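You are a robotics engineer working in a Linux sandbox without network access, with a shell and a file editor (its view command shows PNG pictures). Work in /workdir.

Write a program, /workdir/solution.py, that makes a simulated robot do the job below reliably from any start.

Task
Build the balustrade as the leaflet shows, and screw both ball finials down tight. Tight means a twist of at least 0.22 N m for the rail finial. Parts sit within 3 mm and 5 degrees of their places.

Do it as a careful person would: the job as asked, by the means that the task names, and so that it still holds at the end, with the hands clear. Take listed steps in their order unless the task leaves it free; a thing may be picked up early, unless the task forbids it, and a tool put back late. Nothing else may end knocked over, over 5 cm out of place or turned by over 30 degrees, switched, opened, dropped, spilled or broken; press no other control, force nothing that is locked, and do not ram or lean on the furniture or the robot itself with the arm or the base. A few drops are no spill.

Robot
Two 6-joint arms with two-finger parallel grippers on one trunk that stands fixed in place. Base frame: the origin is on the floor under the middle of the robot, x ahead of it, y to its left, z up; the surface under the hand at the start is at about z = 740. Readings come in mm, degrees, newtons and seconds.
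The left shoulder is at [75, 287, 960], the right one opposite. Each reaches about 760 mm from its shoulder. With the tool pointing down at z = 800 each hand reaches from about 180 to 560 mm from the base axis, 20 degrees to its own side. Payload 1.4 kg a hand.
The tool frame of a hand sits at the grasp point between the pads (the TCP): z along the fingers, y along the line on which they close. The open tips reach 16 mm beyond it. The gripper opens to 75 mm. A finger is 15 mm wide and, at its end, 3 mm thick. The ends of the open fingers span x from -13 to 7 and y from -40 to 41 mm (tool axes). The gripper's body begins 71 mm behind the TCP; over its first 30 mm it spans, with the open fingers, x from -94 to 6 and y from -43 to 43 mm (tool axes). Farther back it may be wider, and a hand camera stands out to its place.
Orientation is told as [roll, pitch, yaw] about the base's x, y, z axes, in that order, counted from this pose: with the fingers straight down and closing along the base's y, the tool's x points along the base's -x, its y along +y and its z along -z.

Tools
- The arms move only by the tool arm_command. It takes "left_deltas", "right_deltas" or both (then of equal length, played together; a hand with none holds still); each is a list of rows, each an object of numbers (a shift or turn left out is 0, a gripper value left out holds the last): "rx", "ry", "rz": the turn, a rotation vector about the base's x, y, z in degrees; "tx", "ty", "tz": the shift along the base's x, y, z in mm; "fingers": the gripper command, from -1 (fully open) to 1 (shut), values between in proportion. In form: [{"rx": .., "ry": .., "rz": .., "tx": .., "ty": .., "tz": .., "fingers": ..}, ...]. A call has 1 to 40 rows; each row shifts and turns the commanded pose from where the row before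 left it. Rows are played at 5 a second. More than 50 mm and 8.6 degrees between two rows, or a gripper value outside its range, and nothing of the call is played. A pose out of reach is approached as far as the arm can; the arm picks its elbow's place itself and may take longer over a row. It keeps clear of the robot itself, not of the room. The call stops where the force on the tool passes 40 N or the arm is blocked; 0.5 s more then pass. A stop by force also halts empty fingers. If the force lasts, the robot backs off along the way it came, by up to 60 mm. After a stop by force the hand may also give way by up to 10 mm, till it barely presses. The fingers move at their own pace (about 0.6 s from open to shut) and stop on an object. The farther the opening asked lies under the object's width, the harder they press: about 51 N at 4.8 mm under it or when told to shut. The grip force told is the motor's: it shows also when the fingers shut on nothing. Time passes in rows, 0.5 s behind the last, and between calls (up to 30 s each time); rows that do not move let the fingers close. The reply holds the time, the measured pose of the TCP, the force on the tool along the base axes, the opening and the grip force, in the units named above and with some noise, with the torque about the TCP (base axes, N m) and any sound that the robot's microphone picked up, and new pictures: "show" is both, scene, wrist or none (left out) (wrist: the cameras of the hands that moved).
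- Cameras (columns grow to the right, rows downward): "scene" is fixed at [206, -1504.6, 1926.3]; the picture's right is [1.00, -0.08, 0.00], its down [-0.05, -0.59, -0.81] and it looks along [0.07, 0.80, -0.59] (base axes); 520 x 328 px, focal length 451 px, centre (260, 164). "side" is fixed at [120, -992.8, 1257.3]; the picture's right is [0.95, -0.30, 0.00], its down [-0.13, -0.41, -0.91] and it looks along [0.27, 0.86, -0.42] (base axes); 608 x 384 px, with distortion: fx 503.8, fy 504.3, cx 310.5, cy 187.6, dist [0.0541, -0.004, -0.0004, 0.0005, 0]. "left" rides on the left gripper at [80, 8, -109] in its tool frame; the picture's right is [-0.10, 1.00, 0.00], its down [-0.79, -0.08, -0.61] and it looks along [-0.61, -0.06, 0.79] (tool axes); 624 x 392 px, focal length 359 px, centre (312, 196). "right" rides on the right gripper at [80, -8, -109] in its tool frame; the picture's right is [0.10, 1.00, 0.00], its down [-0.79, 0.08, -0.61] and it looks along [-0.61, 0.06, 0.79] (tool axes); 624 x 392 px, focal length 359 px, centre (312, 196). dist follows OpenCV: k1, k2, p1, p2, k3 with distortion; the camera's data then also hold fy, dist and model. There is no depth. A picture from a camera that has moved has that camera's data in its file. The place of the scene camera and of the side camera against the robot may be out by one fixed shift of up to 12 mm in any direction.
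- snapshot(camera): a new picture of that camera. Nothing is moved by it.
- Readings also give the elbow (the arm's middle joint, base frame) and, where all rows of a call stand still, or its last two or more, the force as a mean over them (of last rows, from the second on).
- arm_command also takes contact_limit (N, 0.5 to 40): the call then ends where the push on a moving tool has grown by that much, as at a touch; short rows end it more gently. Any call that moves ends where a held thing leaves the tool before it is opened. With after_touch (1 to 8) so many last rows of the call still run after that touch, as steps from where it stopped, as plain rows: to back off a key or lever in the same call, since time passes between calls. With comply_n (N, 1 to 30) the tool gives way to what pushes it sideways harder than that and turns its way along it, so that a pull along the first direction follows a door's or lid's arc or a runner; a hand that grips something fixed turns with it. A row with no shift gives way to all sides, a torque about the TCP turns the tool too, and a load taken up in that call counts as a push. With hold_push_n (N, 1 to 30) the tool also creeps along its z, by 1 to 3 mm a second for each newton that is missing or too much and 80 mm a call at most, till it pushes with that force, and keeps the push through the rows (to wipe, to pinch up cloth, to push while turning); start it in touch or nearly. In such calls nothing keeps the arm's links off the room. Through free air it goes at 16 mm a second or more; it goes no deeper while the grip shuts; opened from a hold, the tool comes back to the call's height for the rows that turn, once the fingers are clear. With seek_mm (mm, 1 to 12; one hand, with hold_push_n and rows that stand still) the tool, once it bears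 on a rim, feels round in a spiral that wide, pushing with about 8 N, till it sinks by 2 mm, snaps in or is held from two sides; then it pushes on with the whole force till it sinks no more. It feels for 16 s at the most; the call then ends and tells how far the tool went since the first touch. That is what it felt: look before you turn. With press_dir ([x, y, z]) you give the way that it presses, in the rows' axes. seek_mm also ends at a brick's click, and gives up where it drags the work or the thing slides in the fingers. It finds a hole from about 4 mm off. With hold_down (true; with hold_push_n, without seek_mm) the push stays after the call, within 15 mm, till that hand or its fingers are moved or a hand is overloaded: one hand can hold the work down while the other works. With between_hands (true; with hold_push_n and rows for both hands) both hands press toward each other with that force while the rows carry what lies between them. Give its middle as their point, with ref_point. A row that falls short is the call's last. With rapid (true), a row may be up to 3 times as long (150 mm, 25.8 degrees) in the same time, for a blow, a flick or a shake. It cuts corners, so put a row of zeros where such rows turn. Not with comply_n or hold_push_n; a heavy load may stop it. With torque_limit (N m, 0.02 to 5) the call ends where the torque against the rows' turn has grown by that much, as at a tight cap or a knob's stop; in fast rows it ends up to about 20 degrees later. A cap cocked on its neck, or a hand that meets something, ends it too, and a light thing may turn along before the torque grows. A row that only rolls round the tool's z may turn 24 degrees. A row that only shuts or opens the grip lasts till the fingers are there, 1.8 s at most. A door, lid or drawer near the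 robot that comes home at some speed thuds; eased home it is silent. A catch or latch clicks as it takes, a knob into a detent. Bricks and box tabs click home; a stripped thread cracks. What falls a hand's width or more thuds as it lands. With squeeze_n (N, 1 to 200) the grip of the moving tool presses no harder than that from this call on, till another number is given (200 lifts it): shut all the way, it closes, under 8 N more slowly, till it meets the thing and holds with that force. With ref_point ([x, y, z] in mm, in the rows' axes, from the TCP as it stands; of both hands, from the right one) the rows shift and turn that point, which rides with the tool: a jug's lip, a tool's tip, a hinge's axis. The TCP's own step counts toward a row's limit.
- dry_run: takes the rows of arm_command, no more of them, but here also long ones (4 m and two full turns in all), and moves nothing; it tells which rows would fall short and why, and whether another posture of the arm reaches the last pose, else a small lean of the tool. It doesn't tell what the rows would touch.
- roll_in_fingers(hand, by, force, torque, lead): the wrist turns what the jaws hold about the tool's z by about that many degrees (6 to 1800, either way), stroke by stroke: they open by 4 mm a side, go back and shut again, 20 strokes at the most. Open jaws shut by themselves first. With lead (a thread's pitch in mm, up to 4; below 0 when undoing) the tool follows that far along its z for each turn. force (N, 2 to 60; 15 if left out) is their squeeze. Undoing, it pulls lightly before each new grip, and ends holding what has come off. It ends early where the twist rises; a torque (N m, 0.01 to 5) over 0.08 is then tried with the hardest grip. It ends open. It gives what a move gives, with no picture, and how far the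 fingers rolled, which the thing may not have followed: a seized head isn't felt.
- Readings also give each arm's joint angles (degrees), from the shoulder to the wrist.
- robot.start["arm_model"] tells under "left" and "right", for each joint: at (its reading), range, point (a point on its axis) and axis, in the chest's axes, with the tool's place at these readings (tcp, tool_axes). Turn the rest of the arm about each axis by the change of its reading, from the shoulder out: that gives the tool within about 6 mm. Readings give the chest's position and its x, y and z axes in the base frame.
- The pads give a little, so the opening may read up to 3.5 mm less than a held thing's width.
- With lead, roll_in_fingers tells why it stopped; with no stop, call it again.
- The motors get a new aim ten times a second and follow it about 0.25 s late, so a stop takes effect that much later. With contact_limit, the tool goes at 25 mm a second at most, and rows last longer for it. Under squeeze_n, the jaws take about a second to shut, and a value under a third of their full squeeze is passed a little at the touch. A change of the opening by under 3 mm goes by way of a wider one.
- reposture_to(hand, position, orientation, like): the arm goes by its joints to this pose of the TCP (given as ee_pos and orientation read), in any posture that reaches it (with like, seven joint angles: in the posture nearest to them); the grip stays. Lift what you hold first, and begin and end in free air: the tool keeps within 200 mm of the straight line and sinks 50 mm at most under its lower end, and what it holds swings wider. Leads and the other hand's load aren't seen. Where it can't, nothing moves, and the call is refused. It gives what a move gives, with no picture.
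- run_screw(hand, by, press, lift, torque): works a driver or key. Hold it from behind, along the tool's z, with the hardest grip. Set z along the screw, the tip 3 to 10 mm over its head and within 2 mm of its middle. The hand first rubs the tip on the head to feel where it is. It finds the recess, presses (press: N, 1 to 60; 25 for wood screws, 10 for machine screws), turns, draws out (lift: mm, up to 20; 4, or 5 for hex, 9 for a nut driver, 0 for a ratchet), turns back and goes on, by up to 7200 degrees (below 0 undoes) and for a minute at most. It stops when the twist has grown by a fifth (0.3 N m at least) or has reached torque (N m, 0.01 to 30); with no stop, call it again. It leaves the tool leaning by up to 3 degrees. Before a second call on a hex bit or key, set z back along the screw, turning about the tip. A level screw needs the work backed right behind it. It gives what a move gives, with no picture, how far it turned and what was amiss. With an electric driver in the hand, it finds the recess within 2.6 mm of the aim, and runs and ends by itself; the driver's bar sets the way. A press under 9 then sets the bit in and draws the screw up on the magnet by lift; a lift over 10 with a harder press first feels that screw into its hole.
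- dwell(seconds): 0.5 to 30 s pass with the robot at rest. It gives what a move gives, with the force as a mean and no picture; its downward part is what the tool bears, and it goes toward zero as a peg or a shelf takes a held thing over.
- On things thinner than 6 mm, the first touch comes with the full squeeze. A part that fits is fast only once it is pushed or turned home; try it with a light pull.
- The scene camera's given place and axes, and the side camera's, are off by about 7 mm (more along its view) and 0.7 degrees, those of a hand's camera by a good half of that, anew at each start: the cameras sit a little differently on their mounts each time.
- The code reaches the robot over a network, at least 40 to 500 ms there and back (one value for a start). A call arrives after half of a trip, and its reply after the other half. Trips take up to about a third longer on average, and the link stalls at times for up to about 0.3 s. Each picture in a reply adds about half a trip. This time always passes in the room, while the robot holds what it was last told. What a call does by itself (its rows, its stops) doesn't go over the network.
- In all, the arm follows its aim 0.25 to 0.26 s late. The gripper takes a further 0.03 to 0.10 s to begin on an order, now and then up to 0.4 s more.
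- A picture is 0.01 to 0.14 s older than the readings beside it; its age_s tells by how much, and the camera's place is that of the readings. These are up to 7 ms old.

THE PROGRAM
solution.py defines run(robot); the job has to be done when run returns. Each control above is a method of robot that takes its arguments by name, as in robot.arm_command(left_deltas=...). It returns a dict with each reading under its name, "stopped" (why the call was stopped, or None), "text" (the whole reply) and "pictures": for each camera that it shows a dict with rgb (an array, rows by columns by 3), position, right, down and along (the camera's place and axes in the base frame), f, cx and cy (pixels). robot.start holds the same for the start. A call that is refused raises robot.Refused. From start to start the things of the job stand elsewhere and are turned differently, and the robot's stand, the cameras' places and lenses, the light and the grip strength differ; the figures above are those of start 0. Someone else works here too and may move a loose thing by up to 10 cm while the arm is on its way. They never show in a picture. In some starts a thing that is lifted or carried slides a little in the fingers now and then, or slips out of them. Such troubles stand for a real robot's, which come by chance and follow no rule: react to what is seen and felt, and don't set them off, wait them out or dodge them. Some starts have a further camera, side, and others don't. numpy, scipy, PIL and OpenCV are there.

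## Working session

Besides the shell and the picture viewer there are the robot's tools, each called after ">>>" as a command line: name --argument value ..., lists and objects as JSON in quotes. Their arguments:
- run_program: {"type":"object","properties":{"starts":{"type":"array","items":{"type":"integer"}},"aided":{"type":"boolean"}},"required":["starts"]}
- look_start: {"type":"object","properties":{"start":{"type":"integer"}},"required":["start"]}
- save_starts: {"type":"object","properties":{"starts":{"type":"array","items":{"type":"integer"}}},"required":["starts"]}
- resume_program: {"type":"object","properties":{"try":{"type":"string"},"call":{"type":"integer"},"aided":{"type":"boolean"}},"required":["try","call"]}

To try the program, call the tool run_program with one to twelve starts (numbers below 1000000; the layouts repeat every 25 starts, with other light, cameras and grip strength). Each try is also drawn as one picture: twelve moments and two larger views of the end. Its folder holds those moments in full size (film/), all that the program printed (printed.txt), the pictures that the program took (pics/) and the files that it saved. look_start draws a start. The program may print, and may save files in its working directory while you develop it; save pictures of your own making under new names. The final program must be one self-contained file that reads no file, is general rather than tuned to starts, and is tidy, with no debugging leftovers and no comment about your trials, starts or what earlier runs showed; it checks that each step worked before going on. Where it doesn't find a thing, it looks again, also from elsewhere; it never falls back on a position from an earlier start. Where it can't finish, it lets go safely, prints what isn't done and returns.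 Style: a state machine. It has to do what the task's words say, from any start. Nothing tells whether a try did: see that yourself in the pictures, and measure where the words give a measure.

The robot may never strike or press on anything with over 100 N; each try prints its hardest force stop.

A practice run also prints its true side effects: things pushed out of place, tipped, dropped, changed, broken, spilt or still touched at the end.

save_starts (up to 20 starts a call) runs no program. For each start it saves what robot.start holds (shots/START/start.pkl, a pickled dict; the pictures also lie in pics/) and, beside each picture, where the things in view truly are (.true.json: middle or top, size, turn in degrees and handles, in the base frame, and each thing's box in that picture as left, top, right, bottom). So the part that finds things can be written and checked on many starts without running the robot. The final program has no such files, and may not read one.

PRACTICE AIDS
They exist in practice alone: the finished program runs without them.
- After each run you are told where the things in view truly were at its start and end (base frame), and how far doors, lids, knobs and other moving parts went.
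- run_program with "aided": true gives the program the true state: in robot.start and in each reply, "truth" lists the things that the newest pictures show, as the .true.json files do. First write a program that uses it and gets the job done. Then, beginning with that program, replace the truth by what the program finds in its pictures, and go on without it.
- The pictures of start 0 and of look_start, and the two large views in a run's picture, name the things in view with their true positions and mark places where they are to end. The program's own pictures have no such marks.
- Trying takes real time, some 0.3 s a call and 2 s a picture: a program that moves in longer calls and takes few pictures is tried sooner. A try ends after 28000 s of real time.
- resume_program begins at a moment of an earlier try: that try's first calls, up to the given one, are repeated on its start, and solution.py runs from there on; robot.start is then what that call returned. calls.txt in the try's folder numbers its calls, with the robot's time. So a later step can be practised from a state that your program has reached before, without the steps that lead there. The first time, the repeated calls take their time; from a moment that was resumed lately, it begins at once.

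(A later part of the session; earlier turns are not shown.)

```bash
cd /workdir && cat src/70_planner* src/65_scene*
```

```text
# ---------------------------------------------------------------- choosing grips and stances

PAD_SPOTS = ((-2, 1, 0.0), (0.5, 6.5, 0.3), (3, 11, 0.8))   # where on the pads a part may be held (x, z), and the cost
LIFT = 45.0                                                 # the hand comes and goes straight down and up by this much
RELAY_COST = 3.0


@dataclass
class Grips:
    """Ways to hold a kind of part: its middle and its axes in tool axes, and what each way costs."""
    centres: np.ndarray
    axes: np.ndarray
    costs: np.ndarray

    @staticmethod
    def all_for(kind):
        shape = SHAPES[kind]
        leans = np.arange(-85, 86, 5) if shape.reversible or kind == "rail" else np.arange(-175, 181, 5)
        ways = [(tool_axes(0, lean).T, hold, pad) for lean in leans for hold in shape.holds
                for pad in PAD_SPOTS[:3 if shape.height < 40 or abs(lean) > 30 else 1]]
        return Grips(np.array([[x, 0, z] - hold * axes[:, 2] for axes, hold, (x, z, _) in ways]),
                     np.array([axes for axes, _, _ in ways]), np.array([pad[2] for _, _, pad in ways]))

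    @staticmethod
    def only(held):
        return Grips(held.centre[None], held.axes[None], np.zeros(1))


def hand_pose(part, held):
    """Where the tool is when the part that it holds in this way is at this pose."""
    axes = part.axes @ held.axes.T
    return part.centre - axes @ held.centre, axes


def way_out(part, places, axes, rise=LIFT):
    """The shift that takes open fingers up and off a part, square to the line on which they close."""
    solid, closing = part.solid(), axes[..., 1]
    top = part.centre[2] + np.abs(solid.axes[2]) @ solid.half
    return unit(UP - closing[..., 2:] * closing) * np.maximum(rise, top + 28 - places[..., 2:])


@dataclass
class Stances:
    """For each arm and grip, the best way to hold a part at one pose."""
    part: Part
    costs: np.ndarray
    turns: np.ndarray       # of the part about its bore, or end over end
    drops: np.ndarray       # how far over the pose the hand has to let go


@dataclass
class Move:
    """Which arm takes a part and how, and where it sets it down unless it goes to its seat."""
    arm: Arm
    part: Part
    grip: Part
    rise: float
    rest: Part = None


class Planner:
    def __init__(self, scene):
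        self.scene, self.arms = scene, scene.arms

    @staticmethod
    def strain(arm, places, axes, gap, floors, things, margin=0):
        """How awkward each pose of the tool is; infinite where it cannot be taken."""
        joints, costs = arm.build.solve(places, axes), np.full(len(places), np.inf)
        room, least = joint_room(joints), 0.3 if arm.held else 2     # a grip that has been taken has to do
        ok = np.flatnonzero(room > 2 + least)
        balls = arm.build.balls(joints[ok], gap)
        balls[:, 2 * len(FINGER_BALLS):, 3] += 3
        clear = np.min([clearance(balls, floors, 14) + 1.8, clearance(balls, things, 15 + margin) - margin,
                        arm.room_from_robot(joints[ok], balls, gap)], 0)
        stretch = np.maximum(-35 - joints[ok, 2], 0) / 15 + np.maximum(-60 - arm.build.side * joints[ok, 0], 0) / 4
        shunned = sum(3 * np.exp(-np.sum(((joints[ok] - posture) / 12) ** 2, 1)) for posture in arm.shunned)
        costs[ok] = np.where(clear > 1 + least, 5 / np.maximum(clear - 1, least) + 4 / (room[ok] - 2) + stretch + shunned, np.inf)
        return costs

    def stances(self, part, grips, things, rise=LIFT, drops=(0,), wanted=True, step=12, sweep=1, tips=(0,)):
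        """Tries the hand all round the part, tipped by each of `tips`; it must be able to turn back by `sweep` steps."""
        turns = (about(2, np.arange(0, 360, 180 if part.kind == "rail" else step))[:, None] @ about(1, tips)).reshape(-1, 3, 3)
        if part.shape.reversible:
            turns = np.concatenate([turns, turns @ about(0, 180)])
        axes = (part.axes @ turns)[:, None] @ inverse(grips.axes)
        upright = np.minimum(np.abs(np.r_[turns[:, :, 2] @ part.axes[2], part.axes[2, 2]]), 1)
        depths = part.shape.height / 2 * upright + part.shape.radius * np.sqrt(1 - upright ** 2)
        raised = np.maximum(depths[:-1] - depths[-1], 0)
        places, floors = part.centre + raised[:, None, None] * UP - apply(axes, grips.centres), self.scene.floors()
        outside, gap = places + way_out(part, places, axes, rise), part.opening
        costs, heights = np.full((2, 2) + axes.shape[:2], np.inf)
        for arm, cost, height, live in zip(self.arms, costs, heights, np.broadcast_to(wanted, (2, len(grips.costs)))):
            live = live & (axes[..., 2, 2] < -0.25) & (norm(part.centre[:2] - arm.build.root[:2]) < 740)
            above = np.full(live.shape, np.inf)
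            above[live] = self.strain(arm, outside[live], axes[live], gap, floors, things, 5)
            for drop in drops:
                live = np.isfinite(above) & np.isinf(cost)
                below = self.strain(arm, places[live] + drop * UP, axes[live], gap, floors, things)
                cost[live], height[live] = np.maximum(above[live], below) + drop / 40, drop
        costs = np.max([np.roll(costs, shift, 1) for shift in range(sweep)], 0) + 3 * norm(turns[:, None, :2, 2])
        heights += raised[:, None]
        best = costs.argmin(1)
        return Stances(part, costs.min(1), turns[best], np.take_along_axis(heights, best[:, None], 1)[:, 0])

    def rise_from(self, part):
        """How far a part has to go up to be free."""
        if not self.scene.on_axis(part.centre):
            return LIFT
        seat = min(self.scene.open_seats(part.kind), key=lambda seat: norm(self.scene.base.point(seat.x, seat.z) - part.centre))
        return max(LIFT, TABLE_Z + seat.hover - part.centre[2])

    def picking(self, part, grips):
        own = part.solid().shrunk((Part.play - part.play) / 2)
        return self.stances(part, grips, self.scene.things(part.marks) + [own], self.rise_from(part))

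    def fitting(self, seat, grips, wanted=True):
        part = self.scene.base.seated(seat)
        drops = [drop for drop in (0, 6, 15, 30, 45, 60, 75) if drop == 0 or seat.z + drop < seat.entry - 14]
        if seat.kind in ("rod", "rail", "finial"):
            drops = drops[:1]
        occupant = self.scene.occupant(seat)
        things = self.scene.things(occupant.marks if occupant else ()) + [part.solid()]
        return self.stances(part, grips, things, seat.hover - seat.z, drops, wanted, sweep=7 if seat.kind == "finial" else 1)

    def rests(self, kind, lying, without=()):
        """Poses, spread over the bare bench, in which a part could be set down."""
        things, shape = self.scene.things(without), SHAPES[kind]
        spots = self.scene.floor.bare_spots()
        spots = spots[(reach_to(spots).min(1) < 560) & (reach_to(spots).min(1) > 230)]
        around = np.c_[spots + 30 * UP, np.full(len(spots), 25)][:, None]
        room = clearance(around, things + self.scene.base.footing() + ROBOT_BODY, 90)
        ranks, chosen = room - 0.25 * np.maximum(reach_to(spots).max(1) - 480, 0), []
        ranks[room < 20] = -np.inf
        while len(chosen) < (5 if lying else 14) and np.isfinite(ranks).any():
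            chosen.append(spots[ranks.argmax()])
            ranks[norm(spots - chosen[-1]) < (130 if lying else 75)] = -np.inf
        if not lying:
            return [Part(kind, spot + shape.height / 2 * UP, np.eye(3)) for spot in chosen]
        tip, height = shape.lying
        parts = [Part(kind, spot + height * UP, about(2, yaw) @ about(1, tip)) for spot in chosen
                 for yaw in np.arange(0, 180 if shape.reversible or kind == "rail" else 360, 45)]
        return [part for part in parts if clearance(part.balls(), things) > 12
                and clearance(part.balls() + [0, 0, 4, 0], self.scene.floors()) > 0]

    def resting(self, rests, grips, without=(), tipped=False, **options):
        """The stances at each of these rests; a part that is set down `tipped` falls into place by itself."""
        things, stances = self.scene.things(without), []
        for rest in rests:
            leeway = tipped * (min(rest.shape.leeway, 15) if rest.tilt > 50 else rest.shape.leeway)
            stances.append(self.stances(rest, grips, things + [rest.solid()], step=20,
                                        tips=np.unique(leeway * np.linspace(-1, 1, 3 + 2 * (leeway > 20))), **options))
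        return stances

    @staticmethod
    def cheapest(start, ends, grips):
        """The least cost from a start to one of the ends, given with their onward costs: cost, end, arm and grip."""
        if not ends:
            return np.inf, None, 0, 0
        totals = np.array([start.costs + end.costs + grips.costs + onward for end, onward in ends])
        end, arm, grip = np.unravel_index(totals.argmin(), totals.shape)
        return totals.min(), ends[end][0], arm, grip

    def move(self, start, grips, arm, grip, rest):
        return Move(self.arms[arm], start.part.turned(start.turns[arm, grip]),
                    Part(start.part.kind, grips.centres[grip], grips.axes[grip]), self.rise_from(start.part), rest)

    def route(self, part, seat):
        """The next move on a part's best way to its seat, by way of rests where one grip cannot do it."""
        grips, long = Grips.all_for(part.kind), part.kind in LONG_KINDS
        start = self.picking(part, grips)
        ready = long or part.tilt < 1
        if ready:
            cost, _, *how = self.cheapest(start, [(self.fitting(seat, grips, np.isfinite(start.costs)), 0)], grips)
            if cost < 6:
                return self.move(start, grips, *how, None)
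        if np.isfinite(start.costs).any():
            finish, relays = self.fitting(seat, grips), []
            for lying in sorted({long, True}):
                rests = self.rests(part.kind, lying, part.marks)
                takes = self.resting(rests, grips, part.marks)
                puts = takes if ready else self.resting(rests, grips, part.marks, tipped=True)
                for _ in range(2):
                    onward = relays + [(finish, 0)] * (long or not lying)
                    relays = relays + [(put, self.cheapest(take, onward, grips)[0] + RELAY_COST) for take, put in zip(takes, puts)]
                    cost, end, *how = self.cheapest(start, relays + [(finish, 0)] * int(ready), grips)
                    if np.isfinite(cost):
                        return self.move(start, grips, *how, None if end is finish else end.part)
        return self.freeing(part)

    def freeing(self, part):
        """A move for a part that the hand cannot get at: a neighbour is taken away, or it is gripped tightly or askew."""
        grips, ranked = Grips.all_for(part.kind), []
        for other in (other for kind in SHAPES for other in self.scene.loose(kind) if other.marks != part.marks):
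            distance = clearance(other.balls(), [part.solid()], 200)
            if distance < 110:
                freed = self.stances(part, grips, self.scene.things(part.marks + other.marks) + [part.solid()])
                ranked.append((min(freed.costs.min(), 20) + distance / 50 + 2 * (other.kind in LONG_KINDS), other))
        for moved in [part, replace(part, play=7.0)] + [
                part.turned(about(2, azimuth) @ about(0, slant)) for slant in (10, -10, 15, -15, 20, -20, 25, -25)
                for azimuth in range(0, 180, 180 if part.kind == "rail" else 45)]:
            ranked.append((6 + self.picking(moved, grips).costs.min() + abs(moved.tilt - part.tilt) / 8 - moved.play / 8, moved))
        for cost, moved in sorted(ranked, key=lambda entry: entry[0]):
            with suppress(Trouble):
                if np.isfinite(cost) and moved.marks == part.marks:
                    return self.removal(moved, ROBOT_BODY, 60)
                if np.isfinite(cost):
                    return self.removal(moved, [part.solid()], 115)
        raise Trouble(f"there is no way to take the {part.kind} to its seat")

    def removal(self, part, avoided, distance=150):
        grips = Grips.all_for(part.kind)
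        start = self.picking(part, grips)
        ends = [(rest, 2.0 * lying) for lying in {part.kind in LONG_KINDS, part.kind in LONG_KINDS or bool(part.tilt > 50)}
                for rest in self.resting(self.rests(part.kind, lying, part.marks), grips, part.marks,
                                         wanted=np.isfinite(start.costs), drops=(0, 3, 6))
                if clearance(rest.part.balls(), avoided, 200) > distance]
        cost, end, *how = self.cheapest(start, ends, grips)
        if np.isinf(cost):
            raise Trouble(f"the {part.kind} cannot be moved aside")
        return self.move(start, grips, *how, end.part)

    def with_held(self, arm):
        """The grip that an arm has, as the only one to be tried."""
        return Grips.only(arm.held), np.array([[each is arm] for each in self.arms])

    def way_in(self, arm, seat):
        """How to turn the held part for its seat, and how far over the seat to let go; None if it cannot be done."""
        stances, index = self.fitting(seat, *self.with_held(arm)), (self.arms.index(arm), 0)
        return (stances.turns[index], stances.drops[index]) if np.isfinite(stances.costs[index]) else None

    def way_down(self, move):
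        """The pose for setting the held part down, and how far over it to let go: as planned, elsewhere, or where it was."""
        arm, kind = move.arm, move.part.kind
        (grips, wanted), index = self.with_held(arm), (self.arms.index(arm), 0)
        for rests in ([move.rest] if move.rest else [], self.rests(kind, kind in LONG_KINDS), self.rests(kind, True), [move.part]):
            best = min(self.resting(rests, grips, tipped=True, wanted=wanted, drops=(0, 3, 6, 12)),
                       key=lambda stances: stances.costs[index], default=None)
            if best and np.isfinite(best.costs[index]):
                return best.part.turned(best.turns[index]), best.drops[index]
        raise Trouble(f"there is no place to set the {kind} down")

    def part_for(self, seat):
        """The part that lies best for a seat, with the other seats of its kind in mind."""
        base, seats, parts = self.scene.base, self.scene.open_seats(seat.kind), self.scene.loose(seat.kind)
        far = [np.maximum(reach_to(points), 420) ** 2 for points in ([part.centre for part in parts],
                                                                     [base.point(each.x, 0) for each in seats])]
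        hanging = [[self.scene.on_axis(part.centre, [each.x]) for each in seats] for part in parts]
        pairs = linear_sum_assignment((far[0][:, None] + far[1]).min(2) * np.logical_not(hanging))
        return next((parts[i] for i, j in zip(*pairs) if seats[j] is seat), parts[0])

    def orbit(self, ball, gap):
        """The arm, lean and longest run of azimuths with which a hand can be turned round a ball."""
        floors, things, best = self.scene.floors(), self.scene.things(), (0, None, 0, ())
        for arm in self.arms:
            azimuths = heading(ball - arm.build.root) + np.arange(105, -106, -7)
            for lean in range(0, 61, 5):
                axes = tool_axes(azimuths, lean)
                costs = np.max([self.strain(arm, ball + rise * UP - axes @ [-2, 0, 3], axes, gap, floors, things)
                                for rise in (0, LIFT + 10)], 0)
                edges = np.flatnonzero(np.diff(np.r_[0, costs < 2.3, 0])).reshape(-1, 2)
                for first, last in edges:
                    merit = last - first - lean / 9 - 3 * costs[first:last].mean()
                    if last - first > 5 and (merit > best[0] or not best[1]):
                        best = merit, arm, lean, azimuths[first:last]
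        if not best[1]:
            raise Trouble("no hand can be turned round the finial")
        return best[1:]


# ---------------------------------------------------------------- what is known of the bench

TABLE = Solid(np.array([400.0, 0, TABLE_Z - 50]), (1400, 1400, 50))
SHOULDERS = np.array([[60.0, 300], [60, -300]])


def reach_to(points):
    """Distance over the bench from each of the two shoulders."""
    return norm(np.asarray(points)[..., None, :2] - SHOULDERS)


def squared_up(axis):
    """An axis that is as good as upright, made upright."""
    return UP * np.sign(axis[2]) if abs(axis[2]) > 0.99 else axis


class Scene:
    """Reads the chart's marks as the base and the parts, and keeps track of the furniture and the filled seats."""

    def __init__(self, arms):
        self.arms, self.seats, self.furniture = arms, leaflet_seats(), {}
        self.eye, self.floor, self.chart = Eye(), Floor(), Chart(arms, self.seats)

    def sightings(self, view):
        return self.eye.read(view, view.camera()[1][2], self.chart.expected(view))

    def absorb(self, view):
        self.chart.absorb(view, self.sightings(view))
        self.floor.absorb(view)
        return view

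    def calibrate(self, views):
        """Takes in the first pictures: roughly in several orders, then once more from the most consistent outcome."""
        shots, charts = [(view, self.sightings(view)) for view in views], []
        for _ in range(3):
            charts.append(Chart(self.arms, self.seats))
            for i in RANDOM.permutation(len(shots)):
                charts[-1].absorb(*shots[i])
        self.chart = min(charts, key=lambda chart: chart.started)
        self.chart.start_over()
        for view in views:
            self.absorb(view)

    def fit_furniture(self):
        self.furniture = {surface: [solid for pose in self.floor.fit(surface) for solid in furniture(surface, pose)]
                          for surface, piece in PIECES.items() if piece.count}

    def fresh(self, marks):
        """Whether the last picture showed any of these marks."""
        return any(mark.seen == self.chart.pictures for mark in marks)

    @property
    def base(self):
        return next((Base(self.chart.value(mark)) for mark in self.chart.of("base")), None)

    def on_axis(self, point, xs=(-POST_X, -HOLE_X, 0, HOLE_X, POST_X)):
        """Whether a point lies over the base, on the line of a post or a rod."""
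        base = self.base
        return bool(base) and point[2] > TABLE_Z + BEAM_TOP and any(norm((point - base.point(x, 0))[:2]) < 10 for x in xs)

    def base_marks(self):
        """The base and all that sits on it."""
        return self.chart.of("base") + [mark for mark in self.chart.of(*SPANS) if self.on_axis(self.chart.value(mark))]

    def base_shown(self):
        """How many features of the base, and of what sits on it, the last picture showed."""
        marks = self.base_marks()
        return sum(mark in marks for mark in self.chart.matched)

    def loosen_base(self, amount):
        """Allows for the base having slid, with all that sits on it."""
        self.chart.loosen(self.base_marks(), amount * FLAT, amount / 2 * UP, self.base.point(0, 0))

    def move_base(self, pose):
        """Takes the base to stand at a new pose; what sits on it will be seen anew."""
        mark, *riders = self.base_marks()
        self.chart.drop(*riders)
        self.chart.state[self.chart.slot(mark)] = pose

    def on_line(self, seat, height):
        """A seat's part with its middle at this height; the line follows a rod that leans in its hole."""
        part = replace(self.base.seated(seat), centre=self.base.point(seat.x, height))
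        rod = self.occupant(replace(seat, kind="rod")) if seat.top == ROD_TOP else None
        if rod:
            lean = self.chart.value(rod.marks[0]) - self.base.point(seat.x, 0)
            part.centre += lean * FLAT * min(1.0, (height - BEAM_TOP) / (seat.entry - BEAM_TOP))
        return part

    def open_seats(self, kind=None):
        return [seat for seat in self.seats if not seat.filled and kind in (None, seat.kind)]

    def occupant(self, seat):
        """The best-seen part of the seat's kind on the seat's line, at whatever height."""
        return next((part for part in self.parts(seat.kind) if part.tilt < 20 and self.on_axis(part.centre, [seat.x])), None)

    def parts(self, kind):
        """The parts of a kind outside the hands, the most trusted first."""
        value, parts = self.chart.value, []
        marks = self.chart.of(MARKED_BY[kind])
        while marks:
            mark = marks.pop(0)
            if kind in ROUND_KINDS:
                axis = UP * np.sign(mark.axis()[2]) if mark.levelled else squared_up(mark.axis())
                axis = -axis if SHAPES[kind].reversible and axis[2] < 0 else axis
                parts.append(Part(kind, value(mark), turn_onto(axis), (mark,)))
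                continue
            length, inward = (SHAPES["rod"].height, -mark.axis()) if kind == "rod" else (2 * POST_X, mark.axis())
            mate = next((other for other in marks if abs(norm(value(other) - value(mark)) - length) < 10
                         and angle_between(value(other) - value(mark), inward) < 30), None)
            if mate:
                marks.remove(mate)
                ends = sorted((mark, mate), key=lambda end: -value(end)[2])
                along, middle = unit(value(ends[1]) - value(ends[0])), (value(mark) + value(mate)) / 2
                if kind == "rod":
                    parts.append(Part(kind, middle, turn_onto(-along), tuple(ends)))
                else:
                    axes = about(2, heading(along)) @ about(1, angle_between(along, UP) - 90)
                    parts.append(Part(kind, middle - SHAPES[kind].height / 2 * axes[:, 2], axes, tuple(ends)))
            elif kind == "rod":
                axis = UP if value(mark)[2] > TABLE_Z + 168 else -inward
                parts.append(Part(kind, value(mark) - length / 2 * axis, turn_onto(axis), (mark,)))
        return parts

    def loose(self, kind):
        """The parts of a kind that still wait for a seat; one that hangs over its seat is among them."""
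        seats = self.open_seats(kind)
        parts = [part for part in self.parts(kind) if max(mark.credit for mark in part.marks) > 0.45 and (
            not self.on_axis(part.centre) or self.on_axis(part.centre, [seat.x for seat in seats if seat.tried]))]
        return parts[:len(seats) - sum(bool(arm.held) and arm.held.kind == kind for arm in self.arms)]

    def next_seat(self):
        """The next in the leaflet's order; within a step, the farthest comes first."""
        return min(self.open_seats(), key=lambda seat: (seat.step, -round(self.base.point(seat.x, 0)[0] / 50)))

    def missing(self):
        """The kinds of which not every part is accounted for."""
        held = [arm.held.kind for arm in self.arms if arm.held]
        return [kind for kind in SHAPES if len(self.loose(kind)) + held.count(kind) < len(self.open_seats(kind))]

    def floors(self):
        """What parts rest on."""
        return ([TABLE] + sum((self.furniture.get(surface, []) for surface in ("board", "rest", "holder")), [])
                + (self.base.footing() if self.base else []))

    def fixtures(self):
        base = self.base
        return self.furniture.get("leaflet", []) + (
            base.posts() + [base.seated(seat).solid() for seat in self.seats if seat.filled] if base else [])

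    def things(self, without=()):
        """What stands in the way, but for the part with these marks."""
        return self.fixtures() + [part.solid() for kind in SHAPES for part in self.loose(kind)
                                  if not set(part.marks) & set(without)]

    def solids(self, without=()):
        return self.floors() + self.things(without)

    def refreshed(self, part):
        """The part where its marks now are, turned no more than they demand."""
        if any(mark not in self.chart.marks for mark in part.marks):
            raise Trouble(f"the {part.kind} is no longer where it was")
        new = np.array([self.chart.value(mark) for mark in part.marks])
        old = np.array([min((point for _, point, _ in part.landmarks()), key=lambda point: norm(point - place)) for place in new])
        correction = turn_onto(new[1] - new[0], old[1] - old[0]) if len(new) == 2 else np.eye(3)
        return replace(part, centre=new.mean(0) + correction @ (part.centre - old.mean(0)), axes=correction @ part.axes)

    def marked(self, part, carrier, sigma, credit):
        """The part with new marks in place of its old ones."""
        self.chart.drop(*part.marks)
        marks, buried = [], part.kind == "rod" and not carrier and part.tilt < 20
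        for kind, point, axis in part.landmarks()[:1 if buried else 2]:
            marks.append(self.chart.add(Mark(kind, carrier, credit), point, sigma))
            marks[-1].vote(axis, 1.0, 0.3)
        return replace(part, marks=tuple(marks))

    def take_up(self, arm, part):
        """Notes that a part is now in the hand, where the pads have centred and squared it."""
        place, axes = arm.pose()
        held = axes.T @ part.axes
        held = replace(part, centre=(part.centre - place) @ axes * [1, 0, 1], axes=turn_onto(EY, held[:, 1]) @ held)
        arm.held = self.marked(held, arm, 0.3, 1.0)
        self.allow_sliding(arm, 1.0)

    def allow_sliding(self, arm, amount):
        self.chart.loosen(arm.held.marks, amount * np.array([0.7, 0.1, 0.7]), [0.3, amount, 0.3], 5 * UP)

    def let_go(self, arm, lands=None):
        """Notes that the hand is empty, and where its part should have come to rest."""
        self.chart.drop(*arm.held.marks)
        arm.held, arm.weight = None, 0.0
        return lands and self.marked(replace(lands, marks=()), None, 2.0, 0.5)
```

```bash
cd /workdir && cat src/40_parts* src/60_chart*
```

```text
# ---------------------------------------------------------------- the parts and their seats

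@dataclass(frozen=True)
class Shape:
    count: int
    radius: float       # half the width at which it is gripped
    height: float
    holds: tuple        # heights over its middle at which the fingers may take it
    reversible: bool    # fits either way up
    weight: float       # N
    lying: tuple        # its tilt and the height of its middle when it is laid down; a cover falls upright from there
    leeway: float       # tilt from which it rights itself when it is let go


SHAPES = {
    "cover": Shape(2, 25.0, 18, (-0.5,), False, 0.5, (60, 26.5), 25),
    "rod": Shape(3, 6.0, 164, (-30, -15, 0, 20, 45), True, 0.5, (90, 6), 0),
    "sleeve": Shape(2, 11.5, 46, (0, 12), True, 0.3, (90, 11.5), 10),
    "cup": Shape(1, 19.0, 30, (-5, -2), False, 0.5, (107, 18), 30),
    "urn": Shape(1, 23.0, 62, (4.5,), False, 1.0, (83, 21.5), 10),
    "bead": Shape(2, 19.5, 33, (0,), True, 0.5, (90, 19.5), 12),
    "rail": Shape(1, 18.0, 18, (1, 4), False, 5.0, (0, 9), 0),
    "collar": Shape(2, 17.5, 12, (2.5,), True, 0.3, (90, 17.5), 30),
    "finial": Shape(2, 17.7, 46, (5.3,), False, 0.8, (79, 17), 10),
}
ROUND_KINDS, LONG_KINDS = ("cover", "sleeve", "cup", "bead", "urn", "collar", "finial"), ("rod", "rail")
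POST_X, HOLE_X, RAIL_LENGTH = 125.0, 60.0, 304.0
BEAM_TOP, ROD_TOP, SHOULDER, STUD_TOP = 40.0, 179.0, 170.0, 209.0    # over the table
BASE_KINDS = ("hole", "shoulder", "stud")
BASE_FEATURES = ([("hole", np.array([x, 0, BEAM_TOP])) for x in (-HOLE_X, 0, HOLE_X)]
                 + [(kind, np.array([x, 0, z])) for kind, z in (("shoulder", SHOULDER - 3), ("stud", STUD_TOP))
                    for x in (-POST_X, POST_X)])


@dataclass(eq=False)
class Seat:
    """A part's place: how far along the base, and how high its middle, over the table."""
    step: int
    kind: str
    x: float
    z: float
    top: float              # the part has to come in from over this height
    tried: bool = False     # a part has been brought to it
    filled: bool = False
    tight: bool = False

    @property
    def hover(self):
        """Height of the part's middle while it waits to go in."""
        return self.top + SHAPES[self.kind].height / 2 + 22

    @property
    def entry(self):
        """Height of the part's middle as it meets the close fit."""
        return (SHOULDER if self.kind == "cover" else self.top) + SHAPES[self.kind].height / 2


def leaflet_seats():
    posts, outer = (-POST_X, POST_X), (-HOLE_X, HOLE_X)
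    return ([Seat(2, "cover", x, 49, STUD_TOP) for x in posts]
            + [Seat(3, "rod", x, ROD_TOP - 82, BEAM_TOP) for x in (0, *outer)]
            + [Seat(4, "cup", 0, 55, ROD_TOP)] + [Seat(4, "sleeve", x, 63, ROD_TOP) for x in outer]
            + [Seat(5, "urn", 0, 101, ROD_TOP)] + [Seat(5, "bead", x, 102.5, ROD_TOP) for x in outer]
            + [Seat(6, "rail", 0, 179, STUD_TOP)]
            + [Seat(7, "collar", x, 194, STUD_TOP) for x in posts]
            + [Seat(8, "finial", x, 223, STUD_TOP) for x in posts])


@dataclass(eq=False)
class Part:
    """A part at a pose: z runs along its bore, and x along the rail."""
    kind: str
    centre: np.ndarray
    axes: np.ndarray
    marks: tuple = ()
    play: float = 15.0      # by how much the fingers open wider than it

    @property
    def shape(self):
        return SHAPES[self.kind]

    @property
    def tilt(self):
        return angle_between(self.axes[:, 2], UP)

    @property
    def opening(self):
        return max(2 * self.shape.radius, 23) + self.play

    def turned(self, matrix):
        return replace(self, axes=self.axes @ matrix)

    def landmarks(self):
        """What the eye sees of it: kind, place and axis of each feature."""
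        x, _, z = self.axes.T
        if self.kind == "rod":
            return [("tip", self.centre + end * self.shape.height / 2 * z, end * z) for end in (1, -1)]
        if self.kind == "rail":
            return [("eye", self.centre + end * POST_X * x + self.shape.height / 2 * z, -end * x) for end in (-1, 1)]
        return [(self.kind, self.centre, z)]

    def solid(self):
        shape = self.shape
        if self.kind == "rail":
            return Solid(self.centre, (RAIL_LENGTH / 2, shape.radius, shape.height / 2), 0, self.axes)
        return Solid(self.centre, (shape.radius, shape.radius, shape.height / 2), shape.radius, self.axes)

    def balls(self):
        """Balls that roughly fill it."""
        shape = self.shape
        if self.kind == "rail":
            inside, radius = [[x, y, 0] for x in np.linspace(-143, 143, 14) for y in (-9, 9)], 11
        elif shape.height > 1.5 * shape.radius:
            radius, end = shape.radius, max(shape.height / 2 - shape.radius, 0)
            inside = np.outer(np.linspace(-end, end, 2 + int(end / 7)), UP)
        else:
            radius = shape.height / 2
            inside = about(2, np.arange(0, 360, 45)) @ [shape.radius - radius, 0, 0]
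        return np.c_[self.centre + inside @ self.axes.T, np.full(len(inside), radius)]


@dataclass
class Base:
    """The balustrade's base, standing at x, y and turned by yaw."""
    pose: np.ndarray

    @property
    def axes(self):
        return about(2, self.pose[2])

    def point(self, x, z):
        return np.r_[self.pose[:2], TABLE_Z] + self.axes @ [x, 0, z]

    def seated(self, seat):
        return Part(seat.kind, self.point(seat.x, seat.z), self.axes)

    def footing(self):
        return ([Solid(self.point(0, 24), (158, 27, 16), 0, self.axes)]
                + [Solid(self.point(x, 4), (32, 65, 4), 0, self.axes) for x in (-POST_X, POST_X)])

    def posts(self):
        return [cylinder(self.point(x, top / 2), radius, top)
                for x in (-POST_X, POST_X) for radius, top in ((12, SHOULDER), (4.5, STUD_TOP))]


# ---------------------------------------------------------------- where things are

MARKED_BY = {kind: kind for kind in ROUND_KINDS} | {"rod": "tip", "rail": "eye"}


def standing_levels(kind):
    """Heights at which a sighted thing is found when it stands upright."""
    if kind in ROUND_KINDS:
        return [floor + SHAPES[kind].height / 2 for floor in (TABLE_Z, BOARD_Z)]
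    return [TABLE_Z + offset[2] for feature, offset in BASE_FEATURES if feature == kind][:1]


@dataclass(eq=False)
class Mark:
    """A point that is followed from picture to picture. In a hand, its place and axis count in tool axes."""
    kind: str
    carrier: Arm = None
    credit: float = 0.0
    seen: int = -1          # number of the last picture that showed it
    levelled: bool = False
    spread: np.ndarray = field(default_factory=lambda: np.zeros((3, 3)))
    top: np.ndarray = field(default_factory=lambda: np.zeros(3))

    def vote(self, axis, sense, weight):
        self.spread = 0.9 * self.spread + weight * np.outer(axis, axis)
        self.top = 0.9 * self.top + weight * sense * axis

    def axis(self):
        axis = np.linalg.eigh(self.spread)[1][:, 2]
        sense = axis @ self.top / (np.trace(self.spread) + 1e-9)
        if self.kind in ROUND_KINDS and not self.carrier and abs(axis[2]) < 0.4:    # a lying part slopes one way only
            sense += np.clip(12 * axis[2] * np.cos(np.radians(SHAPES[self.kind].lying[0])), -0.8, 0.8)
        return axis * np.copysign(1, sense)


class Chart:
    """A Kalman filter over both arms' build errors and all marks. The base is one mark: x, y and yaw."""

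    def __init__(self, arms, seats):
        self.arms, self.seats, self.marks, self.pictures = arms, seats, [], 0
        self.rough, self.started = True, 0      # whether this is a first pass, and how many marks were started
        self.matched = []                       # the known marks in the last picture, once for each feature shown
        self.seeking_base = False               # whether the base may have left the place where it was
        self.postures = {arm: np.zeros(6) for arm in arms}
        self.state = np.tile(Build.USUAL, 2)
        self.doubt = np.diag(np.tile(Build.SPREAD, 2) ** 2)
        self.rebuild()

    def slot(self, owner):
        if isinstance(owner, Arm):
            return len(Build.USUAL) * self.arms.index(owner) + np.arange(len(Build.USUAL))
        return 2 * len(Build.USUAL) + 3 * self.marks.index(owner) + np.arange(3)

    def value(self, mark):
        return self.state[self.slot(mark)]

    def place(self, mark):
        if mark.carrier is None:
            return self.value(mark)
        place, axes = mark.carrier.pose()
        return place + axes @ self.value(mark)

    def sigma(self, mark):
        return np.sqrt(np.diag(self.doubt)[self.slot(mark)])

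    def of(self, *kinds):
        """Marks outside the hands, the most trusted first."""
        return sorted((m for m in self.marks if m.kind in kinds and m.carrier is None), key=lambda m: (-m.credit, -m.seen))

    def add(self, mark, value, sigma):
        self.marks.append(mark)
        self.started += 1
        self.state, self.doubt = np.r_[self.state, value], np.pad(self.doubt, (0, 3))
        self.doubt[self.slot(mark), self.slot(mark)] = np.square(sigma)
        return mark

    def loosen(self, marks, shift, twist=(0, 0, 0), pivot=np.zeros(3)):
        """The marks may have moved as one body: by this much along each axis, and by this much about the pivot."""
        moves = [riding(self.value(mark) - pivot) for mark in marks]
        moves = np.vstack([np.vstack([move[:2] * [1, 1, 0, 0, 0, 1], np.eye(6)[5]]) if mark.kind == "base" else move
                           for mark, move in zip(marks, moves)]) * np.r_[shift, twist]
        slots = np.ravel([self.slot(mark) for mark in marks])
        self.doubt[np.ix_(slots, slots)] += moves @ moves.T

    def drop(self, *marks):
        for mark in marks:
            if mark in self.marks:
                keep = np.setdiff1d(np.arange(len(self.state)), self.slot(mark))
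                self.state, self.doubt = self.state[keep], self.doubt[np.ix_(keep, keep)]
                self.marks.remove(mark)

    def features(self):
        """All that a picture may show: (mark, kind, offset on the base)."""
        return [(mark, kind, offset) for mark in self.marks
                for kind, offset in (BASE_FEATURES if mark.kind == "base" else [(mark.kind, None)])]

    def expected(self, view):
        """Rays and angular sizes of the features that should be in the picture."""
        place, axes = view.camera()
        seen = [((Base(self.value(mark)).point(offset[0], offset[2]) if mark.kind == "base" else self.place(mark)) - place) @ axes
                for mark, _, offset in self.features()]
        return [(unit(v), SPANS[kind] / norm(v)) for v, (_, kind, _) in zip(seen, self.features())
                if view.shows(v, 0) and 50 < norm(v) < 450]

    def linearise(self, view, state, pairs):
        """Misses (across the ray, and in log distance), their slopes and their noise for (sighting, feature) pairs."""
        builds = {arm: Build(arm.build.side, state[self.slot(arm)]) for arm in view.slopes}
        eye, eye_axes = builds[view.arm].camera(view.joints, view.way)
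        hands = {arm: build.tool(arm.joints, arm.leaning()) for arm, build in builds.items() if arm.held}
        misses, slopes, noises = [], [], []
        for sighting, (mark, _, offset) in pairs:
            slot, moves = self.slot(mark), np.zeros((3, len(state)))
            point, moves[:, slot] = state[slot], np.eye(3)
            if mark.kind == "base":
                lever = about(2, point[2]) @ offset
                point, moves[:, slot[2]] = np.r_[point[:2], TABLE_Z] + lever, riding(lever)[:, 5]
            elif mark.carrier:
                hand, moves[:, slot] = hands[mark.carrier]
                point = hand + moves[:, slot] @ point
                moves[:, self.slot(mark.carrier)] = riding(point - hand) @ view.slopes[mark.carrier][0]
            moves[:, self.slot(view.arm)] -= riding(point - eye) @ view.slopes[view.arm][1]
            seen = (point - eye) @ eye_axes
            across, distance = turn_onto(sighting.ray)[:, :2].T, norm(seen)
            misses.append(np.r_[-across @ seen / distance, np.log(sighting.distance / distance)])
            slopes.append(np.vstack([across - np.outer(across @ seen, seen) / distance ** 2, seen / distance]) @ eye_axes.T @ moves / distance)
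            bearing = np.hypot(sighting.blur * SPANS[sighting.kind], 0.25) / sighting.distance
            noises.append([bearing, bearing, 0.015 + 0.8 * sighting.blur])
        return np.ravel(misses), np.vstack(slopes), np.ravel(noises) ** 2

    def pair_up(self, view, sightings):
        """The likeliest set of pairs: each match narrows down where the other things should appear."""
        pairs = [(s, feature) for s in sightings for feature in self.features() if feature[1] == s.kind]
        if not pairs:
            return []
        misses, slopes, noises = self.linearise(view, self.state, pairs)
        every = np.arange(len(pairs))

        def gains(misses, spread):
            blocks, each = spread.reshape(len(pairs), 3, -1, 3)[every, :, every], misses.reshape(-1, 3)
            surprise = np.sum(each * np.linalg.solve(blocks, each[..., None])[..., 0], 1)
            return np.where(np.abs(each).max(1) < 0.5, -0.5 * (surprise + np.linalg.slogdet(blocks + 1e-12 * np.eye(3))[1]) - 1, -1)

        def follow_from(first, misses, spread):
            chosen, total, free = [], 0.0, np.ones(len(pairs), bool)
            while (gain := gains(misses, spread)[first]) > 0 and free[first]:
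                chosen, total = chosen + [pairs[first]], total + gain
                free &= [s is not pairs[first][0] and (f[0] is not pairs[first][1][0] or f[2] is not pairs[first][1][2]) for s, f in pairs]
                rows = 3 * first + np.arange(3)
                pull = np.linalg.solve(spread[np.ix_(rows, rows)], spread[rows]).T
                misses, spread = misses - pull @ misses[rows], spread - pull @ spread[rows] + np.diag(np.isin(np.arange(len(misses)), rows))
                first = np.argmax(np.where(free, gains(misses, spread), -9))
            return total, chosen

        spread = slopes @ self.doubt @ slopes.T + 2 * np.diag(noises)
        return max((follow_from(first, misses, spread) for first in np.argsort(-gains(misses, spread))[:6]),
                   key=lambda outcome: outcome[0])[1]

    def absorb(self, view, sightings):
        """Takes in a picture: corrects builds and marks, starts new marks and discredits those that are gone."""
        self.pictures += 1
        postures = {arm: arm.joints for arm in self.arms if arm.held} | {view.arm: view.joints}
        self.age(postures)
        view.slopes = {arm: arm.build.slopes(joints) for arm, joints in postures.items()}
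        pairs = self.pair_up(view, sightings)
        place, axes = view.camera()
        for sighting in sightings:
            point = place + axes @ sighting.ray * sighting.distance
            if all(sighting is not paired for paired, _ in pairs) and self.could_be_new(sighting, point):
                mark = self.add(Mark(sighting.kind), point, 100)
                pairs.append((sighting, (mark, mark.kind, None)))
        if pairs:
            self.correct(view, pairs)
        axes = view.camera()[1]
        for sighting, (mark, _, _) in pairs:
            mark.credit, mark.seen = min(mark.credit + sighting.quality, 3.0), self.pictures
            axis = axes @ sighting.axis @ (mark.carrier.pose()[1] if mark.carrier else np.eye(3))
            mark.vote(axis, sighting.sense, sighting.quality * (0.03 / sighting.blur) ** 2)
            self.level(mark)
        self.matched = [mark for _, (mark, _, _) in pairs if mark.credit > 1]
        self.rebuild()
        self.discredit(view, sightings)
        self.find_base()

    def could_be_new(self, sighting, point):
        """Whether an unmatched sighting is clear, and lies where such a thing can be."""
        kind, slack = sighting.kind, 10 + 0.12 * sighting.distance
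        if sighting.quality < 0.5 or sighting.distance > 800 or norm(point[:2]) > 950 or point[2] < TABLE_Z - slack:
            return False
        if kind in BASE_KINDS:
            return (self.seeking_base or not self.of("base")) and abs(point[2] - standing_levels(kind)[0]) < slack
        if any(mark.carrier and mark.kind == kind and norm(self.place(mark) - point) < 45 for mark in self.marks):
            return False
        seats = [Base(self.value(mark)).point(seat.x + end, 0) for mark in self.of("base") for seat in self.seats
                 for end in ((-POST_X, POST_X) if seat.kind == "rail" else (0,)) if seat.tried and MARKED_BY[seat.kind] == kind]
        if any(norm((point - seat)[:2]) < slack for seat in seats):
            return True
        return point[2] < (TABLE_Z + ROD_TOP if kind == "tip" else BOARD_Z + 30) + slack

    def age(self, postures):
        """All drifts a little from picture to picture, and an arm's passing offsets fade as it moves."""
        for arm, joints in postures.items():
            slot, kept = self.slot(arm)[24:], 0.93 * np.exp(-np.abs(joints - self.postures[arm]).max() / 20)
            self.postures[arm] = joints
            self.state[slot] *= kept
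            self.doubt[slot] *= kept
            self.doubt[:, slot] *= kept
            self.doubt[slot, slot] += (1 - kept ** 2) * Build.SPREAD[24:] ** 2
        drifts = [[0.08, 0.08, 0.02 if mark.levelled or mark.kind == "base" else 0.08] for mark in self.marks]
        self.doubt += np.diag(np.r_[np.tile(0.008 * Build.SPREAD, 2), np.ravel(drifts)] ** 2)
        self.rebuild()

    def rebuild(self):
        for arm in self.arms:
            arm.build = Build(arm.build.side, self.state[self.slot(arm)])

    def correct(self, view, pairs):
        state = self.state
        for round_ in range(3):
            misses, slopes, noises = self.linearise(view, state, pairs)
            if round_:
                noises = noises * np.repeat(np.maximum(1, np.sum((misses ** 2 / noises).reshape(-1, 3), 1) / 5), 3)
            gain = np.linalg.solve(slopes @ self.doubt @ slopes.T + np.diag(noises), slopes @ self.doubt).T
            state = self.state + gain @ (misses + slopes @ (state - self.state))
        doubt = self.doubt - gain @ slopes @ self.doubt
        self.state, self.doubt = state, (doubt + doubt.T) / 2
        self.rebuild()

    def level(self, mark):
        """Pins an upright thing's height, once only one of its usual heights fits."""
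        if self.rough or mark.levelled or mark.carrier or (mark.kind in ROUND_KINDS and abs(mark.axis()[2]) < 0.985):
            return
        slot = self.slot(mark)[2]
        height, sigma = self.state[slot], self.sigma(mark)[2]
        fitting = [z for z in standing_levels(mark.kind) if abs(z - height) < 2.5 * sigma + 1]
        if len(fitting) == 1 and (sigma < 2 or mark.kind not in ROUND_KINDS):
            gain = self.doubt[slot] / (sigma ** 2 + 0.1)
            self.state, self.doubt = self.state + gain * (fitting[0] - height), self.doubt - np.outer(gain, self.doubt[slot])
            mark.levelled = True

    def discredit(self, view, sightings):
        """A mark loses credit where the picture shows bare furniture, or another thing, in its place."""
        place, axes = view.camera()
        for mark in self.of(*SPANS):
            point = self.value(mark)
            seen = (point - place) @ axes
            if mark.seen == self.pictures or not view.shows(seen, 15) or norm(seen) > 600:
                continue
            bare = view.bare_at(point - 10 * mark.axis() * (mark.kind in ("tip", "stud", "shoulder")))
            taken = any(norm(np.cross(seen, s.ray)) < 0.7 * SPANS[mark.kind] and s.quality > 0.7
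                        and abs(s.distance - norm(seen)) < 0.15 * norm(seen) for s in sightings)
            if self.sigma(mark).max() < 12 + 0.02 * norm(seen) and (bare or taken):
                mark.credit -= min(1.6, 350 / norm(seen)) * (1 if bare else 0.6)
                if mark.credit <= 0:
                    self.drop(mark)

    def find_base(self):
        """Joins stray holes, shoulders and studs into a base, which replaces one that is being sought."""
        strays, old = self.of(*BASE_KINDS), self.of("base")
        if len(strays) < 3 or (old and not self.seeking_base):
            return
        points = np.array([self.value(mark)[:2] for mark in strays])
        guesses = np.array([(i, offset[0]) for i, mark in enumerate(strays) for kind, offset in BASE_FEATURES if kind == mark.kind])
        index, along = guesses[:, 0].astype(int), guesses[:, 1]
        a, b = np.nonzero((along[:, None] > along) & (index[:, None] != index))
        ways = unit(points[index[a]] - points[index[b]])
        centres = (points[index[a]] + points[index[b]] - ways * (along[a] + along[b])[:, None]) / 2
        fits = norm(centres[:, None] + ways[:, None] * along[:, None] - points[index]) < 9
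        scores = fits @ [min(strays[i].credit, 1.5) for i in index] * fits[np.arange(len(a)), a]
        for mark in old:
            scores[norm(centres - self.value(mark)[:2]) > 150] = 0
        if len(a) and scores.max() > 2.6:
            best = scores.argmax()
            yaw = self.value(old[0])[2] if old else 0
            yaw += (heading(ways[best]) - yaw + 90) % 180 - 90
            sigma = 3 + 2 * min(self.sigma(strays[i]).max() for i in index[fits[best]])
            self.drop(*old, *strays)
            self.add(Mark("base", credit=3.0, seen=self.pictures), np.r_[centres[best], yaw], [sigma, sigma, 4])

    def start_over(self):
        """Keeps the estimates as first guesses only, so that pictures taken before calibration can be taken in anew."""
        self.rough = False
        self.drop(*[mark for mark in self.marks if mark.credit < 1.2])
        self.doubt = np.diag(np.r_[np.tile(Build.SPREAD, 2), np.full(3 * len(self.marks), 8.0)] ** 2)
        for mark in self.marks:
            mark.credit = 0.1
        self.rebuild()
```

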